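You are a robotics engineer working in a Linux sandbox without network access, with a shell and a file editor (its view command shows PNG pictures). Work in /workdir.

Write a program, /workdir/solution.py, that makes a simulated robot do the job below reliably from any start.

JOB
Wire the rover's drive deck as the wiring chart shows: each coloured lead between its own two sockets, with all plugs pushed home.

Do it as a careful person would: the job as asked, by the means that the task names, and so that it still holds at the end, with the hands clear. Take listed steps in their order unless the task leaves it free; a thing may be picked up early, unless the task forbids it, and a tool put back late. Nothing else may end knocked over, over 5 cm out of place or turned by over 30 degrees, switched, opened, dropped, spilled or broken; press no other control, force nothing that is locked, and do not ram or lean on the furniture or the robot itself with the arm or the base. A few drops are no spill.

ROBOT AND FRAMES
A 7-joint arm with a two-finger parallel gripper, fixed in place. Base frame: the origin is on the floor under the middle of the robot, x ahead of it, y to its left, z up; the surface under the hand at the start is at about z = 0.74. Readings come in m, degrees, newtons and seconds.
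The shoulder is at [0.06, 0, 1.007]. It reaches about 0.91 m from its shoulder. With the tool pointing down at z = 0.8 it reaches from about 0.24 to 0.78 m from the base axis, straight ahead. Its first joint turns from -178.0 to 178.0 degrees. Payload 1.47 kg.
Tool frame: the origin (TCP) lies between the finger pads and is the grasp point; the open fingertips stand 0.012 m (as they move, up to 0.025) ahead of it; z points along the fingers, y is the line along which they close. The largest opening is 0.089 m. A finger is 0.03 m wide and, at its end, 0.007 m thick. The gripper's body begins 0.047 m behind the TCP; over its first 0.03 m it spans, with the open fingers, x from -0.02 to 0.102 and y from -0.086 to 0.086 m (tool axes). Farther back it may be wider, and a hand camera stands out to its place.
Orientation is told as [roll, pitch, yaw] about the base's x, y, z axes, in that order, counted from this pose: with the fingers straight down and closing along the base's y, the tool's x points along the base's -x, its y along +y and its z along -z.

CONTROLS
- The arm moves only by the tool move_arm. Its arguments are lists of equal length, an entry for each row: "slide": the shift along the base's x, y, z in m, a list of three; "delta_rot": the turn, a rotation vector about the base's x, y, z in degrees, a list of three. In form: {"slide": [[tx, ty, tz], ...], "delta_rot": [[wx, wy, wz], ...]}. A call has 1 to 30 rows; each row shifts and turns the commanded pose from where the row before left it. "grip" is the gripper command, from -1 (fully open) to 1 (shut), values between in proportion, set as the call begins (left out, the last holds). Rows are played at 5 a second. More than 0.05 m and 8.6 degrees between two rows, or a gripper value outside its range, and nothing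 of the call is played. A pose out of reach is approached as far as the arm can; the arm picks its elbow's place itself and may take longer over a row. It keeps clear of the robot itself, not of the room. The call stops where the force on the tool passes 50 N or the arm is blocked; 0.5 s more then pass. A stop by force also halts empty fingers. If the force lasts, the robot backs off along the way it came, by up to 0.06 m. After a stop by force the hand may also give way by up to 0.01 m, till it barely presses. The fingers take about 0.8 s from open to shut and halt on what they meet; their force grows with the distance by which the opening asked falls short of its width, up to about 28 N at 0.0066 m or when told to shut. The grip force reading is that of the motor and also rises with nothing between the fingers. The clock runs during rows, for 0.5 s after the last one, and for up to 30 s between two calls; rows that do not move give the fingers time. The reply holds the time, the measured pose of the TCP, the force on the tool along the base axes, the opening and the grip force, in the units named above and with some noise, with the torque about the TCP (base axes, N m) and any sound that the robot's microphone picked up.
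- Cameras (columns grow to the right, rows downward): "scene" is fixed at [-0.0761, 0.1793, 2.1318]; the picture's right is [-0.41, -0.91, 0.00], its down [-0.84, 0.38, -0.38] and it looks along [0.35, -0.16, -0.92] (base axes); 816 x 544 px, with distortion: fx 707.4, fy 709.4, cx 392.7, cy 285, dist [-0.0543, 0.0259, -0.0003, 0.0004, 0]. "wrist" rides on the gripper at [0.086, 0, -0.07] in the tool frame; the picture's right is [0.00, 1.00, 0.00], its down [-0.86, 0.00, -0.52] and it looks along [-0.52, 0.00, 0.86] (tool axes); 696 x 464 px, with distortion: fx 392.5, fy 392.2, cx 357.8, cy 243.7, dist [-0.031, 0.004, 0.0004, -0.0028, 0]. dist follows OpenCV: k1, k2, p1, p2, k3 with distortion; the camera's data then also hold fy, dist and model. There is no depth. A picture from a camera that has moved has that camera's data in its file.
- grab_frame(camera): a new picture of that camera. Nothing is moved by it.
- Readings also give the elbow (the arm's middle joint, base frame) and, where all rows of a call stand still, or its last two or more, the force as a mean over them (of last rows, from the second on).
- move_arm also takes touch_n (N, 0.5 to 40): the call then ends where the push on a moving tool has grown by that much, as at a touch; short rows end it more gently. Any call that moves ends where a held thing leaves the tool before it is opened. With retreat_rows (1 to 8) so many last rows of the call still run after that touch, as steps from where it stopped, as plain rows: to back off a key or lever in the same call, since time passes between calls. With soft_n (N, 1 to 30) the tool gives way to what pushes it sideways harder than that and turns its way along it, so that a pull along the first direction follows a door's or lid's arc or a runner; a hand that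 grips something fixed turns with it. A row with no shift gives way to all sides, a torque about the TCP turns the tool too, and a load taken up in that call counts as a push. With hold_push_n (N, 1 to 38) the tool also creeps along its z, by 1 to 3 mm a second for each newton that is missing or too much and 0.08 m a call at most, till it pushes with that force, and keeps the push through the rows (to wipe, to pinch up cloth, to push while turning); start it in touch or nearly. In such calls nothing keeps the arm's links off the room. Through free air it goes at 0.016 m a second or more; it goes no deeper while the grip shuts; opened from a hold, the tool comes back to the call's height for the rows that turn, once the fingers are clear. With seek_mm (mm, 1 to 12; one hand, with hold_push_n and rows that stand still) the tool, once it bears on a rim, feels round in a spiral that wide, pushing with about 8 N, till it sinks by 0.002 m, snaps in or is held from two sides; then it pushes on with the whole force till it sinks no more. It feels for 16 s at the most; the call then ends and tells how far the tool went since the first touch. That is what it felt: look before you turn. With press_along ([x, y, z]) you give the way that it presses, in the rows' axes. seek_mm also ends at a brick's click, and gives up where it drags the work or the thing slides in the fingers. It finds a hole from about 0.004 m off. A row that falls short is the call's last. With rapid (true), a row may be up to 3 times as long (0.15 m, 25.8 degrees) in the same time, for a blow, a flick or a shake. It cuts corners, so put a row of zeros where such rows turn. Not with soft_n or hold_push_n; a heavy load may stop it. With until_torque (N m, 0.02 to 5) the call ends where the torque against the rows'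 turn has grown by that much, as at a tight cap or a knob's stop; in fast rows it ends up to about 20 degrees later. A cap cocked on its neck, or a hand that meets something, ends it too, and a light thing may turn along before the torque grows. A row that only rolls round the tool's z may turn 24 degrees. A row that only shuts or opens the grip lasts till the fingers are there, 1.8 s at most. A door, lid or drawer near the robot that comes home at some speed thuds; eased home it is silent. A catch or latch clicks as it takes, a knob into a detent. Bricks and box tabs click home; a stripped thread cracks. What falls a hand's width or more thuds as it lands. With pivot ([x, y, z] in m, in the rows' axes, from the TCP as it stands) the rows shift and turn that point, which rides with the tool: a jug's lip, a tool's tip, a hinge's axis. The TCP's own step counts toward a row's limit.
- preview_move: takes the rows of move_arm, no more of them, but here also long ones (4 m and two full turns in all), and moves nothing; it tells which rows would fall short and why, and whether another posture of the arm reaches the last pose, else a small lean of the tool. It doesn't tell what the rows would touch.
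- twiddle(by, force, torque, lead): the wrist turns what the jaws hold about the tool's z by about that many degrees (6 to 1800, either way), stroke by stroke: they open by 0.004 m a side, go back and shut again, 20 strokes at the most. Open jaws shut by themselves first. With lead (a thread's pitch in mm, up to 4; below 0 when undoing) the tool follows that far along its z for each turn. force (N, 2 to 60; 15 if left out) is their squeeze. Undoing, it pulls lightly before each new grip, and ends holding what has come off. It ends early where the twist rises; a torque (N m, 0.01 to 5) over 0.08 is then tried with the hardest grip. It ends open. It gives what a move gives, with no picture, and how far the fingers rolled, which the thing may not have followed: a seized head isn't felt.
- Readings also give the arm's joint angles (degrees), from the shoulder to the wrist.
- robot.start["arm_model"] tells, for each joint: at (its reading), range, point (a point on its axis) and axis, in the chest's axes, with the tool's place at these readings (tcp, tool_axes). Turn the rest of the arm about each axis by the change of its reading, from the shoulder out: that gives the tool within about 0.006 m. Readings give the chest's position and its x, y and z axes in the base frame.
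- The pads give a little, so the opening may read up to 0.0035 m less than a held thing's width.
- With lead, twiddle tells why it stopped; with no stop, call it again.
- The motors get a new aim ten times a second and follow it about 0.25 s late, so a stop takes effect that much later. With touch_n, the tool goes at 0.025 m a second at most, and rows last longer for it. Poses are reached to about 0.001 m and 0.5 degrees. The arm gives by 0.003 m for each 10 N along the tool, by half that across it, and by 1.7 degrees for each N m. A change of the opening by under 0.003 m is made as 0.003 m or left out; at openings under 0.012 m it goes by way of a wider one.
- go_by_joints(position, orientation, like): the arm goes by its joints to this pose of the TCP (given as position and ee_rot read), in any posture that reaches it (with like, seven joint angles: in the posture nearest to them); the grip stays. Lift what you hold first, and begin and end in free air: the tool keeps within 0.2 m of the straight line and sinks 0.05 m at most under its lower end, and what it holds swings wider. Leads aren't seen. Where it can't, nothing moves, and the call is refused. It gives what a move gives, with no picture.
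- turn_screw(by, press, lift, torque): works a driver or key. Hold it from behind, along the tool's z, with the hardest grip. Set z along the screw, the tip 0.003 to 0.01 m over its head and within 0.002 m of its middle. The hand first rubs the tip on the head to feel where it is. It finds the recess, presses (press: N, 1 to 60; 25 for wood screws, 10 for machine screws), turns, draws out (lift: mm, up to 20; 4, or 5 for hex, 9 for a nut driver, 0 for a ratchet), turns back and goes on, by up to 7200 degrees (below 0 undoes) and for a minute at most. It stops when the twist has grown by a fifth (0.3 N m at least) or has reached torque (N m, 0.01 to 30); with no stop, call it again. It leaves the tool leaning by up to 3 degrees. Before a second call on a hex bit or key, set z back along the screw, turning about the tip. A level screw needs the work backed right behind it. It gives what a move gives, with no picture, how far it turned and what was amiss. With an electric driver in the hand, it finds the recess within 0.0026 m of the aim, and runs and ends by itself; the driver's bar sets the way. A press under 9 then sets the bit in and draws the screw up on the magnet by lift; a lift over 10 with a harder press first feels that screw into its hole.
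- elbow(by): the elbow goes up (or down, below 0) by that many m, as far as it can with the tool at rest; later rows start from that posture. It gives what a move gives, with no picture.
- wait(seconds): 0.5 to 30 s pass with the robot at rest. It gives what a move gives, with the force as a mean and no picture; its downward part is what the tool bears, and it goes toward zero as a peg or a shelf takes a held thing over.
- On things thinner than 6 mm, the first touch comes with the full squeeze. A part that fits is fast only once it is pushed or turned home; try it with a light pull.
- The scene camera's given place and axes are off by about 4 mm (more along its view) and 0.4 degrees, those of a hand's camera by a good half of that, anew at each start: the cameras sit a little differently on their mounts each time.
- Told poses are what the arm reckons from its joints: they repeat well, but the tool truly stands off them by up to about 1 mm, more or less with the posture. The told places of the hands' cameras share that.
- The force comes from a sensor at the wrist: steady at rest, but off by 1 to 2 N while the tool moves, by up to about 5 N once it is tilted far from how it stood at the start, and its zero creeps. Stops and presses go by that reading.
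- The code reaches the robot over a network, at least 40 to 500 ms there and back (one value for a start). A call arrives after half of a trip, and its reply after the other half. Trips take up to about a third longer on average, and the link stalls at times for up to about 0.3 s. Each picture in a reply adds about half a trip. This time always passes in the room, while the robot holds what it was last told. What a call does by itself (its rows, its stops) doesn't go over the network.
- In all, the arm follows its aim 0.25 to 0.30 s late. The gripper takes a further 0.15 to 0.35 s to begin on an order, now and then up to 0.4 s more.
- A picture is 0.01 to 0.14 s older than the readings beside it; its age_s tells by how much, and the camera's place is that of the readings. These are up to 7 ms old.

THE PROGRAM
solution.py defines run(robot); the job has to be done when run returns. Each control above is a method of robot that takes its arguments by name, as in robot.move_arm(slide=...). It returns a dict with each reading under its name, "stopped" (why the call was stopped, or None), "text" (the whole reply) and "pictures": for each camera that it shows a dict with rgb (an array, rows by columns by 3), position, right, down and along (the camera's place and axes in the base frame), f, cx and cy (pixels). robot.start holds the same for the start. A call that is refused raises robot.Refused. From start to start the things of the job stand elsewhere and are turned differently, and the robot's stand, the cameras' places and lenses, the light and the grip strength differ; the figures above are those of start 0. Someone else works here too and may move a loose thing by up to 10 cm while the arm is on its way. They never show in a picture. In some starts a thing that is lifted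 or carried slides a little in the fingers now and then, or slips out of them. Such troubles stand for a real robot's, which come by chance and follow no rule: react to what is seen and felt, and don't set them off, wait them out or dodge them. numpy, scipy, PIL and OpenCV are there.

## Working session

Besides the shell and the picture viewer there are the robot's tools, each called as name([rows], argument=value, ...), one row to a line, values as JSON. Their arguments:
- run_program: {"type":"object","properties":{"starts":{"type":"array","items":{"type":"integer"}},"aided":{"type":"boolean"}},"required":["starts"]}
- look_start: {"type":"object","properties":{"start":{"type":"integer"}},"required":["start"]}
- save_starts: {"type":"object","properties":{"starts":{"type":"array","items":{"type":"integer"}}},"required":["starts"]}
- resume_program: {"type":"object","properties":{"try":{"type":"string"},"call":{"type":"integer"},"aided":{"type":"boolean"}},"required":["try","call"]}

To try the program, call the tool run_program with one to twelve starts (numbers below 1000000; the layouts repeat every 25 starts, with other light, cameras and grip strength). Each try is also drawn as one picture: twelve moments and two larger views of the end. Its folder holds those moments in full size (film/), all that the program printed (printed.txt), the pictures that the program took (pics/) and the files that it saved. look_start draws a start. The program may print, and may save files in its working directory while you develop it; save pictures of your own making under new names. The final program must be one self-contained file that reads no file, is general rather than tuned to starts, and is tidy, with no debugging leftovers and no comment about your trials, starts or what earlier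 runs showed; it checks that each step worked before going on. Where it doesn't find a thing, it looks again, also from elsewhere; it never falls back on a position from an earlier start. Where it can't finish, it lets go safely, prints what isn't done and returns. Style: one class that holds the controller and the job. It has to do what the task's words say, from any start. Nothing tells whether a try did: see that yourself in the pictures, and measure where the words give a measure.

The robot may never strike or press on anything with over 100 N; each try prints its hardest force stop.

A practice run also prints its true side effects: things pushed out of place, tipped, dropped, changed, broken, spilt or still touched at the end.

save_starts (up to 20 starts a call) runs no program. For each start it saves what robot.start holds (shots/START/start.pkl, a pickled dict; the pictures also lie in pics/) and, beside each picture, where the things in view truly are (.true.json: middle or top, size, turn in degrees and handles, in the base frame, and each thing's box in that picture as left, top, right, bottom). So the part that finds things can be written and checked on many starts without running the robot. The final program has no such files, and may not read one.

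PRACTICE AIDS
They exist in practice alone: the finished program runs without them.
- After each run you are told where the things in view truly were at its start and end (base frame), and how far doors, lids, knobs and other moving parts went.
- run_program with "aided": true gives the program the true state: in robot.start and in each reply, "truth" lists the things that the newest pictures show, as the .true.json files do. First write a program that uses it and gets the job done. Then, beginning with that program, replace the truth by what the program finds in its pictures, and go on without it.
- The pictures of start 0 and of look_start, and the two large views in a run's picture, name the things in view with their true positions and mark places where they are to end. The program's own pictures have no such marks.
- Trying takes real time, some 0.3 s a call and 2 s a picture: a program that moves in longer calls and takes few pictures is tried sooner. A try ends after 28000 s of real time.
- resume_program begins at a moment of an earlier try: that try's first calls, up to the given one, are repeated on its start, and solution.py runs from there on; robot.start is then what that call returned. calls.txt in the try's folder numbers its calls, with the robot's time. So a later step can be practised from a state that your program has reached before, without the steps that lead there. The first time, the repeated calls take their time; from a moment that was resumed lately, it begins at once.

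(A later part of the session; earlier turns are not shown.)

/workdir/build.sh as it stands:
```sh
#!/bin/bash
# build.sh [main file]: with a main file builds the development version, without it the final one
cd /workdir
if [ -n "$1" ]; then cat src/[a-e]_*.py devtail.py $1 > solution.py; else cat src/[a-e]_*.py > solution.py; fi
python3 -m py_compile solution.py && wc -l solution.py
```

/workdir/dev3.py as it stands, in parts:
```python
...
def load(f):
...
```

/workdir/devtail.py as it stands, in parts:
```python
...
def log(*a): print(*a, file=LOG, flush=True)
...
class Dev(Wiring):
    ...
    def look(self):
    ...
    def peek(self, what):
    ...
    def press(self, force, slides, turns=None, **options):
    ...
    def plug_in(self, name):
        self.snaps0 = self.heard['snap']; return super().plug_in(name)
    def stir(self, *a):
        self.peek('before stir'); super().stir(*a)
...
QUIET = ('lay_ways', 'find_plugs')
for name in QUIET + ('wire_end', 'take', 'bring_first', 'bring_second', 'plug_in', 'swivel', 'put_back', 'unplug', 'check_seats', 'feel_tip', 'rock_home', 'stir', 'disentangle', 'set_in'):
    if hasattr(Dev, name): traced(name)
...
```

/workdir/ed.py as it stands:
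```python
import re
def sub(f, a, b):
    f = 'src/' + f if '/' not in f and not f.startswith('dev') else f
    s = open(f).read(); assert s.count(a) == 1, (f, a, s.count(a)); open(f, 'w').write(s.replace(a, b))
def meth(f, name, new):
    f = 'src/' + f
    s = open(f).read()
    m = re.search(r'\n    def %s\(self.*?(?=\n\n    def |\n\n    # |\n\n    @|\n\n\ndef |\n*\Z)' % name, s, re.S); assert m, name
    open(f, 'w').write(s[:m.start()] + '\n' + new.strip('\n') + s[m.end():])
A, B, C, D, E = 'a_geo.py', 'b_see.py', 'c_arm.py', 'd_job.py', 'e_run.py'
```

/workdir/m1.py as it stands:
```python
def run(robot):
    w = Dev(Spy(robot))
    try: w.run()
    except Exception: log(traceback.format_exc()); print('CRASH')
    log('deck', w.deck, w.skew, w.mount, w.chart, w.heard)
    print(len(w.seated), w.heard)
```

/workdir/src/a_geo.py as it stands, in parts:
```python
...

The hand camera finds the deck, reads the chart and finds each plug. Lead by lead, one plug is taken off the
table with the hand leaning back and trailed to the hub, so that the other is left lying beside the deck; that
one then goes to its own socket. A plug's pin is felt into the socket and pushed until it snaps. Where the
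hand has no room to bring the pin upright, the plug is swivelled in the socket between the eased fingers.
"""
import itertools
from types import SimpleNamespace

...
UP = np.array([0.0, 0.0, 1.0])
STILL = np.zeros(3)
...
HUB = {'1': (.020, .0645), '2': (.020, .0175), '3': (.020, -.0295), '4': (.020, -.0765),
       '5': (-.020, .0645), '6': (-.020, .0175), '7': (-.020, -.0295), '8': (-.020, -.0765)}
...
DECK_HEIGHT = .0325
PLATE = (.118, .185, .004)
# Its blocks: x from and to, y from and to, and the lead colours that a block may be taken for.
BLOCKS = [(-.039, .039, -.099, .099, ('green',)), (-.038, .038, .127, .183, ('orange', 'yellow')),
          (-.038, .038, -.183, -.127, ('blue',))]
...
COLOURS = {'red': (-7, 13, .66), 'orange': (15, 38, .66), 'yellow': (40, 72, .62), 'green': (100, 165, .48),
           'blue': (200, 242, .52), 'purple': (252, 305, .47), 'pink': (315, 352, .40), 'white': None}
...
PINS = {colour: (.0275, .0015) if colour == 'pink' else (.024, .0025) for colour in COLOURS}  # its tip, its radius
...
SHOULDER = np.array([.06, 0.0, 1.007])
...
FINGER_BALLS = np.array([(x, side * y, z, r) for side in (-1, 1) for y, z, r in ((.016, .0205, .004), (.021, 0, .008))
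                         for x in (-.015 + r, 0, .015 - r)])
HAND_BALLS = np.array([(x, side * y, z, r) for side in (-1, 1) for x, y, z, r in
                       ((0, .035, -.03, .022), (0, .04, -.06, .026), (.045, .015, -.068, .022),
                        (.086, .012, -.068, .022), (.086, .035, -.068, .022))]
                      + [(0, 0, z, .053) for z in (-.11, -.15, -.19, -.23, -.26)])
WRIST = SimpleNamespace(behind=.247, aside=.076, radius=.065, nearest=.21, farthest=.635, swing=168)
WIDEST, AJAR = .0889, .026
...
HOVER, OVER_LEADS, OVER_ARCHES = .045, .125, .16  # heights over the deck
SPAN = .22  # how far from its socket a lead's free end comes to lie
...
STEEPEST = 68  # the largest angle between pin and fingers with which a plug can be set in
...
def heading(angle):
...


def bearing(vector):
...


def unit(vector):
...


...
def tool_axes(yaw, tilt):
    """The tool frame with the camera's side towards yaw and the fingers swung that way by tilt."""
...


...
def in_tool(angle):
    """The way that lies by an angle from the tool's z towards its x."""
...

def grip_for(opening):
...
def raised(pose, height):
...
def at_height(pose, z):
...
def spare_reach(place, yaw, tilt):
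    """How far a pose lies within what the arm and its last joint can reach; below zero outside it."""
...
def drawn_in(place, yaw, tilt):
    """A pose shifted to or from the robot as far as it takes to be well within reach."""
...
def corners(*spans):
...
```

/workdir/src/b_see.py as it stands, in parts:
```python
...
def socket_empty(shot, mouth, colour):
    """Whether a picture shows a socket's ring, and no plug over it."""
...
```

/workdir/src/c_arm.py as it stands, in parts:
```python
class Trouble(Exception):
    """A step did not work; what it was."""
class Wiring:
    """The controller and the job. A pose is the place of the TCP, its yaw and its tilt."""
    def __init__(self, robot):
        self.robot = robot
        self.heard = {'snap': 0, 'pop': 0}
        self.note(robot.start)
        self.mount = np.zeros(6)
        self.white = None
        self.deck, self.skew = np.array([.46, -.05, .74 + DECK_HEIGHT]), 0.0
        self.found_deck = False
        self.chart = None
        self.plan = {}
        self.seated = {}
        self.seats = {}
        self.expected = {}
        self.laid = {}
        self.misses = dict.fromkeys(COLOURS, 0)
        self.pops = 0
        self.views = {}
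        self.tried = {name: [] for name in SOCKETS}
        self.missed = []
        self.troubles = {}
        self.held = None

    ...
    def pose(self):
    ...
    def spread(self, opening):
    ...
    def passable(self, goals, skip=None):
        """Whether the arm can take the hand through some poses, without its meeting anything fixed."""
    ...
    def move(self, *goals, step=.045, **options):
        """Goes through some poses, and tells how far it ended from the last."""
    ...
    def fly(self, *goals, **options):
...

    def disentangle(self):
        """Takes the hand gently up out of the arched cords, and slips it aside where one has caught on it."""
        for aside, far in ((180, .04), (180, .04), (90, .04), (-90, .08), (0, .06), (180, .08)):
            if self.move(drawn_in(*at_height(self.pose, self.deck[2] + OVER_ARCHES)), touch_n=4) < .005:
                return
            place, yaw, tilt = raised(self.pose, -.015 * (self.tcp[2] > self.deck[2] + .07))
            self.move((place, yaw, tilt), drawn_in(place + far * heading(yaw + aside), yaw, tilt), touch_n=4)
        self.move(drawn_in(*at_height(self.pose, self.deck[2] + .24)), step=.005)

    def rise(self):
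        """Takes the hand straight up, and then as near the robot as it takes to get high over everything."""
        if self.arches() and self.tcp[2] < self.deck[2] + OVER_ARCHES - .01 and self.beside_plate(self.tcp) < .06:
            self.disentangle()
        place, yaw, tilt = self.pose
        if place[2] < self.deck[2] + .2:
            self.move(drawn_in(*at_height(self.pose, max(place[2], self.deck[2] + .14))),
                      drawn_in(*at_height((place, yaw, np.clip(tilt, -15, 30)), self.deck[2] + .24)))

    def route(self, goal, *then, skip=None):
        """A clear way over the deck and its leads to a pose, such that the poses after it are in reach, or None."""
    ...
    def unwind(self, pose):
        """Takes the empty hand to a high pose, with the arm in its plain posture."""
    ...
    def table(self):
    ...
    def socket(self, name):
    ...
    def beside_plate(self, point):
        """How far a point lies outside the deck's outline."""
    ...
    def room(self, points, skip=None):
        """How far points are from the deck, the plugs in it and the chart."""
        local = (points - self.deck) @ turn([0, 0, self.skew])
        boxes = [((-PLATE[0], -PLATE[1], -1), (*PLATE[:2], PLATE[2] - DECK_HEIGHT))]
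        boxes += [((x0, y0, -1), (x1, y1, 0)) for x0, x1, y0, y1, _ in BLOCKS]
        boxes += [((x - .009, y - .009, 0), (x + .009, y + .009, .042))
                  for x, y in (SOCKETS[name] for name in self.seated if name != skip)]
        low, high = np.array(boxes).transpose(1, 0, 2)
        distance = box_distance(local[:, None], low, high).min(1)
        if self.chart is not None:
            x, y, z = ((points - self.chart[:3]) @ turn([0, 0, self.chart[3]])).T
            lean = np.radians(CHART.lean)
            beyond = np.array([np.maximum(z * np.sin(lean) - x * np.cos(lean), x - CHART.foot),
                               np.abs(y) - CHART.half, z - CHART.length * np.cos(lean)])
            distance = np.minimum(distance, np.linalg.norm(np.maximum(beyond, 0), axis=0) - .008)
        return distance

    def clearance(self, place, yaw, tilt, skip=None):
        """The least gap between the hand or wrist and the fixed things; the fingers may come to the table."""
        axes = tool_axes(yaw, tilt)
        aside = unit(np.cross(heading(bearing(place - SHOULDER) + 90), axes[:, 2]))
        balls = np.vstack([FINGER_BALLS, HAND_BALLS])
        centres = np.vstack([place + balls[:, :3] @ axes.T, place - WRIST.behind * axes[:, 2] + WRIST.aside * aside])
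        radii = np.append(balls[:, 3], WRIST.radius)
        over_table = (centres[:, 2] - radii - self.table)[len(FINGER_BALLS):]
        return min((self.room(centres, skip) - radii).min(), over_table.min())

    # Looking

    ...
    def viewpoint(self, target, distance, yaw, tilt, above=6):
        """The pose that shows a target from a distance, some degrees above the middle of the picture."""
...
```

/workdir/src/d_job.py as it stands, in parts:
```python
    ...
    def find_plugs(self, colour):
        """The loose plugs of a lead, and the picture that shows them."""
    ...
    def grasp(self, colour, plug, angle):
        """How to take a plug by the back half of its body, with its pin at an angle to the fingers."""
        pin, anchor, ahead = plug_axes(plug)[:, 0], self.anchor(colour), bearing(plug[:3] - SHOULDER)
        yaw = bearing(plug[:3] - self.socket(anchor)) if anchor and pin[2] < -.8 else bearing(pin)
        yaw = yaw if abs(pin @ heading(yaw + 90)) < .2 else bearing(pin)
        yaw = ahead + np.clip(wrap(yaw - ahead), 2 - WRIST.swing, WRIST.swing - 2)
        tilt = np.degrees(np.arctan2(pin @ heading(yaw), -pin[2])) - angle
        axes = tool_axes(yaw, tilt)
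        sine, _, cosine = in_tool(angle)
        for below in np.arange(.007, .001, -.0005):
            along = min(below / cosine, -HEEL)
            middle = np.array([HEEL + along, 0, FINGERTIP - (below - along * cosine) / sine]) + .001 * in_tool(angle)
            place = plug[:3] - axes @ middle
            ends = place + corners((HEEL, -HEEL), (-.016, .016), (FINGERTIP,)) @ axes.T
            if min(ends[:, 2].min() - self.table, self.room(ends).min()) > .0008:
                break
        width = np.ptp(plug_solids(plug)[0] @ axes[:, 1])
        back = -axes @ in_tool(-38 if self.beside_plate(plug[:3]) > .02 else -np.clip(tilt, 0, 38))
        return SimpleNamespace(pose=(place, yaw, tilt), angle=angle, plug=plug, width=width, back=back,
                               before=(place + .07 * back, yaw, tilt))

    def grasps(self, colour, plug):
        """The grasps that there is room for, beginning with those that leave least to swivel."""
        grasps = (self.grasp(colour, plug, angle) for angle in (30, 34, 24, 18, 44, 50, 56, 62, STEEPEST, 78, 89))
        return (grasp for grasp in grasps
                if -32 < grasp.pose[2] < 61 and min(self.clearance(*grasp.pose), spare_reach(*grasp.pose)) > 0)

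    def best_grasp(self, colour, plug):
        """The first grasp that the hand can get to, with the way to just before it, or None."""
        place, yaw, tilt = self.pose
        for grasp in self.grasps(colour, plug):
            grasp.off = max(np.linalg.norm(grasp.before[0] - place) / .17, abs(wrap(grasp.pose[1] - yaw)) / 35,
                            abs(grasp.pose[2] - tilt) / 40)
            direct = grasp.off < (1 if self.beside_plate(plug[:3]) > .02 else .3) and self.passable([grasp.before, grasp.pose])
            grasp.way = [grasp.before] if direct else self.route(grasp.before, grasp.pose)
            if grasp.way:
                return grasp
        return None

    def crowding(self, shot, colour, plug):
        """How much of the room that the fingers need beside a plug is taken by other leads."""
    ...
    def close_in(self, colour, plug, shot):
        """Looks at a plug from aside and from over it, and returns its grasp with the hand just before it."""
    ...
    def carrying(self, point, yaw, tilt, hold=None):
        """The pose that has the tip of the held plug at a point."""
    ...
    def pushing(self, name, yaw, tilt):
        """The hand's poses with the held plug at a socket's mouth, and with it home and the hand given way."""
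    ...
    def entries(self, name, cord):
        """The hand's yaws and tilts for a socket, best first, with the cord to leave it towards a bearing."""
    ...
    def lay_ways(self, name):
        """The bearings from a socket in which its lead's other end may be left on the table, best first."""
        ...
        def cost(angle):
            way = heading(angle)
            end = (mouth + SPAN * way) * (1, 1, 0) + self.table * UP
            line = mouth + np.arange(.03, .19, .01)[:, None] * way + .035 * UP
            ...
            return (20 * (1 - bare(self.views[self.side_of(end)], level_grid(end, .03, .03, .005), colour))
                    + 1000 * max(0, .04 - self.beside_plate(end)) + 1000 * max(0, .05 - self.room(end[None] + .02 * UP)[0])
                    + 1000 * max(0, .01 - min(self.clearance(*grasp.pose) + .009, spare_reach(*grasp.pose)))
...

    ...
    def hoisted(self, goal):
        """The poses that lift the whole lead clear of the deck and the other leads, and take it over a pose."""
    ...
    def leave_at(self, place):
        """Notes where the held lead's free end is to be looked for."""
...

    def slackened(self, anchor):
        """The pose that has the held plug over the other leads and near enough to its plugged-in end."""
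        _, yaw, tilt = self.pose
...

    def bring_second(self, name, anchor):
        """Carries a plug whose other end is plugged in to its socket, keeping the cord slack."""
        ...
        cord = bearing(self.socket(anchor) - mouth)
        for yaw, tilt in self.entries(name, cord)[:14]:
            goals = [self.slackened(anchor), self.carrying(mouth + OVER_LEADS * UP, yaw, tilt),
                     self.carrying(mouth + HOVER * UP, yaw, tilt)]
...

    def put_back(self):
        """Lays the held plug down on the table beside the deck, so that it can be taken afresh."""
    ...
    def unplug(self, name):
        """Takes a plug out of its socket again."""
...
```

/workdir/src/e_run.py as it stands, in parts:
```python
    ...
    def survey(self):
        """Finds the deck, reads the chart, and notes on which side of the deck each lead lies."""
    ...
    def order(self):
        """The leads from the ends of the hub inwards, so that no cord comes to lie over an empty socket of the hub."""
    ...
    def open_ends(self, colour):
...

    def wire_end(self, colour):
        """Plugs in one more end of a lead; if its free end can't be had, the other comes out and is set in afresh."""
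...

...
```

```bash
cd /workdir && rm -rf old/src_021 && cp -r src old/src_021 && python3 - <<'E'
from ed import *
sub(A,"PLATE = (.118, .185, .004)\n","PLATE, BOLT = (.125, .195, .004), (.110, .180, .008)\n")
sub(A,"""The hand camera finds the deck, reads the chart and finds each plug. Lead by lead, one plug is taken off the
table with the hand leaning back and trailed to the hub, so that the other is left lying beside the deck; that
one then goes to its own socket. A plug's pin is felt into the socket and pushed until it snaps. Where the
hand has no room to bring the pin upright, the plug is swivelled in the socket between the eased fingers.
""","""The hand camera finds the deck, reads the chart and finds each plug. First one plug of each lead is taken off
the table, with the hand leaning back, and trailed to the hub, so that the other is left lying beside the deck;
then those go to their own sockets. A plug's pin is felt into the socket and pushed until it snaps. Where the
hand has no room to bring the pin upright, the plug is swivelled in the socket between the eased fingers.
""")
meth(C,'disentangle','''
    def disentangle(self):
        """Takes the hand gently up, swinging empty fingers out from under the cord; where one catches, in other ways."""
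        start = place, yaw, tilt = self.pose
        ways = [(.07, 0, 10), (0, 0, tilt), (-.05, 0, tilt), (.05, .06, 10), (.05, -.06, 10), (.12, 0, 30)]
        for ahead, aside, lean in ways[bool(self.held):]:
            shift, lean = ahead * heading(yaw) + aside * heading(yaw + 90), max(lean, tilt)
            goals = [drawn_in(place + .7 * shift + .04 * UP, yaw, (tilt + lean) / 2),
                     drawn_in(*at_height((place + shift, yaw, lean), self.deck[2] + OVER_ARCHES))]
            if min(self.clearance(*pose) for pose in goals) > 0:
                self.move(*goals, touch_n=4)
                if not self.state['stopped']:
                    return
                self.move(start, touch_n=8)
        self.move(drawn_in(*at_height(start, self.deck[2] + .24)), touch_n=40)
        if self.state['stopped']:
            self.move(start, step=.01)
            raise Trouble('a cord has caught on the hand')
''')
sub(C,"self.beside_plate(self.tcp) < .06","self.beside_plate(self.tcp) < .05")
sub(C,"""        boxes += [((x0, y0, -1), (x1, y1, 0)) for x0, x1, y0, y1, _ in BLOCKS]
""","""        boxes += [((x - .005, y - .005, -1), (x + .005, y + .005, BOLT[2] - DECK_HEIGHT))
                  for x, y in corners((-1, 1), (-1, 1)) * BOLT[:2]]
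        boxes += [((x0, y0, -1), (x1, y1, 0)) for x0, x1, y0, y1, _ in BLOCKS]
""")
meth(C,'clearance','''
    def clearance(self, place, yaw, tilt, skip=None, cords=0.0):
        """The least gap between the hand or wrist and the fixed things, with any cords that lie on them."""
        axes = tool_axes(yaw, tilt)
        aside = unit(np.cross(heading(bearing(place - SHOULDER) + 90), axes[:, 2]))
        balls = np.vstack([FINGER_BALLS, HAND_BALLS])
        centres = np.vstack([place + balls[:, :3] @ axes.T, place - WRIST.behind * axes[:, 2] + WRIST.aside * aside])
        radii = np.append(balls[:, 3], WRIST.radius)
        fingers, hand = np.split(self.room(centres, skip) - radii, [len(FINGER_BALLS)])
        return min(fingers.min(), hand.min() - cords, (centres[:, 2] - radii - self.table)[len(fingers):].min())
''')
sub(C,"        self.troubles = {}\n","        self.troubles = {colour: [] for colour in COLOURS}\n")
sub(D,"self.beside_plate(plug[:3]) > .02 else -np.clip","self.beside_plate(plug[:3]) > .015 else -np.clip")
sub(D,"(1 if self.beside_plate(plug[:3]) > .02 else .3)","(1 if self.beside_plate(plug[:3]) > .015 else .3)")
sub(D,"max(0, .04 - self.beside_plate(end))","max(0, .032 - self.beside_plate(end))")
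sub(D,"max(0, .05 - self.room(end[None] + .02 * UP)[0])","max(0, .042 - self.room(end[None] + .02 * UP)[0])")
meth(D,'grasps','''
    def misses_at(self, plug):
        return sum(np.linalg.norm(plug[:3] - place) < .02 for place in self.missed)

    def grasps(self, colour, plug):
        """The grasps that there is room for; first those that leave least to swivel, or steeper ones after a miss."""
        least, cords = (0, 50, 62)[self.misses_at(plug) % 3], .008 if self.anchor(colour) else 0
        angles = sorted((30, 34, 24, 18, 44, 50, 56, 62, STEEPEST), key=lambda angle: angle < least) + [78, 89]
        return (grasp for grasp in (self.grasp(colour, plug, angle) for angle in angles)
                if -32 < grasp.pose[2] < 61 and min(self.clearance(*grasp.pose, cords=cords), spare_reach(*grasp.pose)) > 0)
''')
meth(D,'take','''
    def pick_up(self, colour, grasp):
        """Closes the fingers on a plug and lifts it; if they can't get at it, they rake aside what is in their way."""
        place, yaw, tilt = grasp.pose
        self.fly(grasp.before, (place + .03 * grasp.back, yaw, tilt), grip=grip_for(max(AJAR, grasp.width + .009)))
        if self.move((place + .012 * grasp.back, yaw, tilt), grasp.pose, step=.025, touch_n=8) < .003:
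            self.spread(0)
        if not .0135 < self.state['opening'] < (.0178 if grasp.width < .0175 else .0235):
            self.press(6, [STILL] * 10, grip=grip_for(WIDEST if self.beside_plate(grasp.plug[:3]) > 0 else AJAR + .006))
            self.move(raised(self.pose, .025), grasp.before)
            self.spread(AJAR)
            raise Trouble('the fingers did not close on the plug')
        middle = (grasp.plug[:3] - self.tcp) @ self.axes * (1, 0, 1)
        self.held = SimpleNamespace(colour=colour, tip=middle + PINS[colour][0] * in_tool(grasp.angle), angle=grasp.angle, tries=0)
        self.fly(raised(grasp.pose, .04))

    def take(self, colour):
        """Finds the loose plugs of a lead and takes the handier one."""
        plugs, shot = self.find_plugs(colour)

        def cost(plug):
            grasp = self.best_grasp(colour, plug)
            return (200 * self.crowding(shot, colour, plug) + 40 * self.misses_at(plug)
                    + (grasp.angle + 2000 * grasp.width if grasp else 300))

        plug = min(plugs, key=cost) if len(plugs) > 1 else plugs[0]
        try:
            self.pick_up(colour, self.close_in(colour, plug, shot))
        except Trouble:
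            self.missed.append(plug[:3])
            raise
''')
meth(D,'bring_first','''
    def trail(self, name, way, yaw, tilt):
        """The poses that trail the held lead to a socket from a bearing, or None if the arm can't take them."""
        mouth, out = self.socket(name), heading(way)
        for start, lean in ((SPAN, 75), (.16, 70), (.16, 55)):
            lay = way + 180, lean - self.held.angle
            goals = [self.carrying(mouth + start * out + .17 * UP, *lay),
                     self.carrying(mouth + .03 * out + OVER_LEADS * UP, *lay),
                     self.carrying(mouth + .09 * UP, *lay), self.carrying(mouth + HOVER * UP, yaw, tilt)]
            if spare_reach(*goals[0]) > 0 and self.passable(self.hoisted(goals[0]) + goals + self.pushing(name, yaw, tilt)):
                return self.hoisted(goals[0]) + goals
        return None

    def bring_first(self, name):
        """Lifts the whole lead and trails it to a socket, so that its other end is left lying on the table."""
        for ways, yaws in ((2, 2), (10, 4)):
            for way in self.lay_ways(name)[:ways]:
                for yaw, tilt in self.entries(name, way)[:yaws]:
                    goals = self.trail(name, way, yaw, tilt)
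                    if goals:
                        self.tried[name].append(SimpleNamespace(yaw=yaw, way=way))
                        self.leave_at(self.socket(name) + SPAN * heading(way))
                        return self.fly(*goals)
            self.unwind(self.hoisted(self.pose)[0])
        raise Trouble('the socket is out of reach')
''')
meth(D,'slackened','''
    def slackened(self, anchor, swerve=0):
        """The pose that has the held plug over the other leads and near enough to its plugged-in end."""
        _, yaw, tilt = self.pose
        out = (self.tip - self.socket(anchor)) * (1, 1, 0)
        return drawn_in(*self.carrying(self.socket(anchor) + min(.16, np.linalg.norm(out)) * unit(out) + OVER_LEADS * UP,
                                       yaw + swerve, min(tilt, 10)))
''')
sub(D,"""        for yaw, tilt in self.entries(name, cord)[:14]:
            goals = [self.slackened(anchor), self""","""        for (yaw, tilt), swerve in itertools.product(self.entries(name, cord)[:14], (0, 40, -40)):
            goals = [self.slackened(anchor, swerve), self""")
s=open('src/e_run.py').read()
s=s[:s.index("    def wire_end(")]+'''    def next_lead(self):
        """The lead whose turn it is, or None; the hub's ends come first, and a lead that keeps failing waits."""
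        due = ([colour for colour in self.order() if len(self.open_ends(colour)) == 2]
               + [colour for colour in reversed(self.order()) if len(self.open_ends(colour)) == 1])
        rounds = {colour: len(self.troubles[colour]) // 7 for colour in due}
        return min((colour for colour in due if rounds[colour] < 3), key=rounds.get, default=None)

    def wire_end(self, colour):
        """Plugs in one more end of a lead; if its free end can't be had, the other comes out and is set in afresh."""
        if self.held and (self.held.colour != colour or self.held.tries >= 2):
            self.put_back()
        if not self.held:
            self.misses[colour] += 1
            if self.misses[colour] % 4 == 0 and self.anchor(colour):
                self.unplug(self.anchor(colour))
            else:
                self.take(colour)
            if self.held.angle > STEEPEST:
                self.put_back()
                self.take(colour)
            self.misses[colour] = 0
        self.held.tries += 1
        name, anchor = self.open_ends(colour)[0], self.anchor(colour)
        if anchor:
            self.bring_second(name, anchor)
        else:
            self.bring_first(name)
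        self.plug_in(name)

    def check_seats(self):
        """Looks at the deck from three sides, and forgets the plugs whose sockets show empty."""
        for yaw in (-70, 0, 70):
            self.unwind(drawn_in(*self.viewpoint(self.deck, .4, yaw, 25)))
            shot = self.look()
            for name in list(self.seated):
                if socket_empty(shot, self.socket(name), self.seated[name]):
                    self.troubles[self.seated.pop(name)].append('it came out again')
        self.pops = self.heard['pop']

    def wire(self):
        """Plugs in end after end, trying again in other ways where something goes wrong."""
        while colour := self.next_lead():
            try:
                if self.held or self.heard['pop'] <= self.pops:
                    self.wire_end(colour)
                if self.heard['pop'] > self.pops or not self.next_lead():
                    self.check_seats()
            except (Trouble, self.robot.Refused) as trouble:
                self.troubles[colour].append(trouble)

    def withdraw(self):
        """Leaves the hand empty and clear of everything."""
        for step in (self.put_back, self.let_go, self.rise):
            with contextlib.suppress(Trouble, self.robot.Refused):
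                if self.held or step == self.rise:
                    step()

    def run(self):
        try:
            self.survey()
        except (Trouble, self.robot.Refused) as trouble:
            print(f'Nothing is wired: {trouble}.')
            return
        self.wire()
        self.withdraw()
        for colour in self.plan:
            for name in self.open_ends(colour):
                print(f'The {colour} lead is not in socket {name}: {self.troubles[colour][-1]}.')


def run(robot):
    Wiring(robot).run()
'''
open('src/e_run.py','w').write(s)
sub(A,"import itertools\n","import contextlib\nimport itertools\n")
sub('devtail.py',"'disentangle', 'set_in'","'disentangle', 'set_in', 'unwind_'")
sub('devtail.py',"    def stir(self, *a):","""    def move(self, *goals, **k):
        r = super().move(*goals, **k)
        if k.get('touch_n') in (4, 40) and self.state['stopped']: self.peek('caught')
        return r
    def stir(self, *a):""")
E
cat t_plan.py; cat > t_dis.py <<'E'
from dev3 import *
import re
for run in sys.argv[1:]:
    out=[]
    L=open(f'runs/{run}/log.txt').read()
    for name,pic,yaw,tilt in re.findall(r'plug_in \[(\w+)\] call \d+\n   pic (\d+).*\nset_in \[\[.*\] (\S+) (\S+)\]',L):
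        if name in HUB: continue
        w,_,q=load(f'runs/{run}/q{int(pic):03d}.pkl'); yaw,tilt=float(yaw),float(tilt)
        place,_,tilt=w.pushing(name,yaw,tilt)[1]; place=place+.035*UP
        shift=.07*heading(yaw)
        g=[drawn_in(place+.7*shift+.04*UP,yaw,(tilt+10)/2),drawn_in(*at_height((place+shift,yaw,10),w.deck[2]+OVER_ARCHES))]
        out.append(f"{name} {min(w.clearance(*p) for p in g)*1000:.0f} ({(g[0][0]-place)@heading(yaw)*1000:.0f},{(g[1][0]-place)@heading(yaw)*1000:.0f})")
    print(run,*out,sep=' | ')
E
python3 t_dis.py 021_start{1,2,3,5,6,8,14,16}
```

```text
from dev3 import *
PLAN={'red': ('1', 'BATTERY'), 'orange': ('6', 'RR'), 'yellow': ('2', 'LM'), 'green': ('5', 'LR'), 'blue': ('3', 'RF'), 'purple': ('7', 'RM'), 'pink': ('8', 'RADIO'), 'white': ('4', 'LF')}
for run in sys.argv[1:]:
    w,s,q=load(f'runs/{run}/q009.pkl'); w.plan=PLAN; w.views={1:s,-1:load(f'runs/{run}/q008.pkl')[1]}
    print(run,w.deck,w.skew,w.chart)
    def hold(c,a=30): return SimpleNamespace(colour=c,tip=np.array([-.0065,0,.0255])+PINS[c][0]*in_tool(a),angle=a,tries=0)
    ways={}
    for c in w.order():
        w.held=hold(c); n=PLAN[c][0]; t=time.time(); way=ways[c]=w.lay_ways(n)[0]
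        w.axes=tool_axes(way+180,30); w.tcp=w.socket(n)+.15*UP; w.state['joint angles'][6]=wrap(bearing(w.tcp-SHOULDER)-way-180)
        e=w.entries(n,way); w.leave_at(w.socket(n)+SPAN*heading(way))
        print(' ',c,n,f'way {way:.0f}',(w.laid[c]-w.deck)[:2].round(3),[f'{wrap(y+180-way):.0f}/{t_+30:.0f}' for y,t_ in e[:4]],f'{time.time()-t:.1f}s'); w.seated[n]=c
    for c in w.order()[::-1]:
        w.held=hold(c); a,n=PLAN[c]; cord=bearing(w.socket(a)-w.socket(n))
        p=np.array([*w.laid[c][:2],w.table+.009,ways[c],0,0]); g=next(w.grasps(c,p),None); p2=p+(0,0,.007,0,30,0); g2=next(w.grasps(c,p2),None)
        w.axes=tool_axes(ways[c],30); w.tcp=w.laid[c]; w.state['joint angles'][6]=wrap(bearing(w.tcp-SHOULDER)-ways[c])
        e=w.entries(n,cord); print(' ',c,n,'grasp',g and g.angle,g2 and g2.angle,[f'{y:.0f}({wrap(y+180-cord):.0f})/{t_+30:.0f}' for y,t_ in e[:4]]); w.seated[n]=c
021_start1 | RM 85 (49,70) | LM 52 (49,70) | RR 83 (49,70) | RF 93 (49,70) | LR 80 (49,70) | LF 91 (49,70) | RADIO 89 (49,70) | BATTERY 89 (49,70)
021_start2 | RM 85 (49,70) | LM 53 (49,70) | RR 83 (49,70) | RF 93 (49,70) | LR 45 (49,70) | LF 69 (49,70) | RADIO 89 (49,70) | BATTERY 89 (49,70) | RM 55 (49,70)
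021_start3 | RM 89 (49,70) | LM 30 (49,70) | RR 83 (49,70) | RF 93 (49,70) | LR 47 (49,70) | LF 88 (49,70) | RADIO 89 (49,70) | BATTERY 90 (49,70)
021_start5 | RM 87 (49,70) | LM 74 (49,70) | RR 84 (49,70) | RF 93 (49,70) | LR 84 (49,70) | LF 93 (49,70) | RADIO 89 (49,70) | BATTERY 91 (49,70) | RM 61 (49,70)
021_start6 | RM 88 (49,70) | LM 72 (49,70) | RR 84 (49,70) | RF 92 (49,70) | LR 61 (49,70) | LF 93 (49,70) | RADIO 87 (49,70) | BATTERY 89 (49,70)
021_start8 | RM 88 (49,70) | LM 77 (49,70) | RR 85 (49,70) | RF 93 (49,70) | LR 49 (49,70) | LF 94 (49,70) | RADIO 87 (49,70) | BATTERY 88 (49,70)
021_start14 | RM 56 (49,70) | LM 57 (49,70) | RR 83 (49,70) | RF 93 (49,70) | LR 50 (49,70) | LF 74 (49,70) | RADIO 87 (49,70) | BATTERY 89 (49,70)
021_start16 | RM 85 (49,70) | LM 54 (49,70) | RR 83 (49,70) | RF 93 (49,70) | LR 46 (49,70) | LF 35 (49,70) | RADIO 88 (49,70) | BATTERY 90 (49,70)
```

```bash
cd /workdir && ./build.sh m1.py && python3 -m pyflakes solution.py 2>/dev/null | head; python3 t_plan.py 021_start2 021_start6
```

```text
1391 solution.py
021_start2 [ 0.3952 -0.0998  0.7729] -0.2770049748505313 [ 0.6294 -0.0423  0.7404  4.162 ]
  red 1 way 78 [0.067 0.279] ['7/4', '-8/4', '22/4', '-23/4'] 0.0s
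  pink 8 way -98 [-0.052 -0.294] ['24/4', '-36/4', '-51/4', '39/4'] 0.0s
  white 4 way -78 [ 0.064 -0.292] ['-53/4', '-8/14', '-23/14', '-38/14'] 0.1s
  green 5 way 98 [-0.049  0.283] ['-44/4', '1/14', '-14/14', '-29/14'] 0.1s
  blue 3 way -66 [ 0.108 -0.231] ['-29/4', '-44/4', '1/14', '-14/14'] 0.1s
  orange 6 way 110 [-0.094  0.225] ['41/4', '-49/4', '-4/14', '11/14'] 0.1s
  yellow 2 way 90 [0.021 0.237] ['2/4', '17/4', '32/19', '47/19'] 0.1s
  purple 7 way -114 [-0.111 -0.23 ] ['17/14', '32/14', '47/14', '-58/14'] 0.1s
  purple RM grasp 44 30 ['-129(66)/4', '-144(51)/4', '-114(81)/4', '-99(96)/4']
  yellow LM grasp 50 30 ['-15(9)/4', '-30(-6)/4', '0(24)/4', '-45(-21)/4']
  orange RR grasp 56 30 ['90(-40)/4', '105(-25)/4', '75(-55)/4', '60(-70)/4']
  blue RF grasp 44 30 ['-132(8)/4', '-147(-7)/4', '-117(23)/4', '-162(-22)/4']
  green LR grasp 44 30 ['30(13)/4', '15(-2)/4', '45(28)/4', '-0(-17)/4']
  white LF grasp 44 30 ['-43(-9)/4', '-28(6)/4', '-58(-24)/4', '-13(21)/4']
  pink RADIO grasp 44 30 ['-81(-12)/4', '-66(3)/4', '-96(-27)/4', '-51(18)/4']
  red BATTERY grasp 44 30 ['84(-12)/4', '99(3)/4', '114(18)/4', '69(-27)/4']
021_start6 [ 0.4959 -0.0508  0.7723] 0.10654595124109074 [ 0.7156 -0.0737  0.7398  1.9559]
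  red 1 way 82 [0.05  0.282] ['-5/4', '10/4', '-20/4', '25/4'] 0.0s
  pink 8 way -98 [-0.05  -0.294] ['21/4', '36/4', '-39/4', '51/4'] 0.0s
  white 4 way -78 [ 0.066 -0.292] ['-43/4', '-13/14', '-58/4', '-28/14'] 0.1s
  green 5 way 102 [-0.066  0.28 ] ['-55/4', '-10/14', '-25/14', '-40/14'] 0.1s
  blue 3 way -66 [ 0.11 -0.23] ['26/4', '-34/4', '-49/4', '-4/14'] 0.1s
  orange 6 way 90 [-0.02   0.237] ['-35/4', '-50/4', '55/4', '-5/14'] 0.1s
  yellow 2 way 70 [0.095 0.224] ['16/4', '31/4', '46/14', '61/19'] 0.1s
  purple 7 way -110 [-0.095 -0.236] ['24/14', '39/14', '9/29', '54/19'] 0.1s
  purple RM grasp 44 30 ['-145(50)/4', '-130(65)/4', '125(-40)/4', '-160(35)/4']
  yellow LM grasp 56 30 ['-52(-29)/4', '-37(-14)/4', '-67(-44)/4', '-22(1)/4']
  orange RR grasp 50 30 ['128(-2)/4', '113(-17)/4', '143(13)/4', '98(-32)/4']
  blue RF grasp 44 30 ['-131(8)/4', '-146(-7)/4', '-116(23)/4', '-161(-22)/4']
  green LR grasp 44 30 ['50(33)/4', '35(18)/4', '65(48)/4', '20(3)/4']
  white LF grasp 44 30 ['-78(-45)/4', '-63(-30)/4', '-93(-60)/4', '-48(-15)/4']
  pink RADIO grasp 44 30 ['-70(-1)/4', '-85(-16)/4', '-55(14)/4', '-100(-31)/4']
  red BATTERY grasp 44 30 ['88(-8)/4', '103(7)/4', '73(-23)/4', '118(22)/4']
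```

```bash
cd /workdir && python3 - <<'E'
from ed import *
meth(C,'clearance','''
    def clearance(self, place, yaw, tilt, skip=None):
        """The least gap between the hand or wrist and the fixed things; the fingers may come to the table."""
        axes = tool_axes(yaw, tilt)
        aside = unit(np.cross(heading(bearing(place - SHOULDER) + 90), axes[:, 2]))
        balls = np.vstack([FINGER_BALLS, HAND_BALLS])
        centres = np.vstack([place + balls[:, :3] @ axes.T, place - WRIST.behind * axes[:, 2] + WRIST.aside * aside])
        radii = np.append(balls[:, 3], WRIST.radius)
        over_table = (centres[:, 2] - radii - self.table)[len(FINGER_BALLS):]
        return min((self.room(centres, skip) - radii).min(), over_table.min())
''')
sub(D,"least, cords = (0, 50, 62)[self.misses_at(plug) % 3], .008 if self.anchor(colour) else 0","least = (0, 50, 62)[self.misses_at(plug) % 3]")
sub(D,"self.clearance(*grasp.pose, cords=cords)","self.clearance(*grasp.pose)")
E
./build.sh m1.py; python3 t_plan.py 021_start2 | tail -8
```

```text
1391 solution.py
  purple RM grasp 44 30 ['-129(66)/4', '-144(51)/4', '-114(81)/4', '-99(96)/4']
  yellow LM grasp 44 30 ['-15(9)/4', '-30(-6)/4', '0(24)/4', '-45(-21)/4']
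  orange RR grasp 44 30 ['90(-40)/4', '105(-25)/4', '75(-55)/4', '60(-70)/4']
  blue RF grasp 44 30 ['-132(8)/4', '-147(-7)/4', '-117(23)/4', '-162(-22)/4']
  green LR grasp 44 30 ['30(13)/4', '15(-2)/4', '45(28)/4', '-0(-17)/4']
  white LF grasp 44 30 ['-43(-9)/4', '-28(6)/4', '-58(-24)/4', '-13(21)/4']
  pink RADIO grasp 44 30 ['-81(-12)/4', '-66(3)/4', '-96(-27)/4', '-51(18)/4']
  red BATTERY grasp 44 30 ['84(-12)/4', '99(3)/4', '114(18)/4', '69(-27)/4']
```

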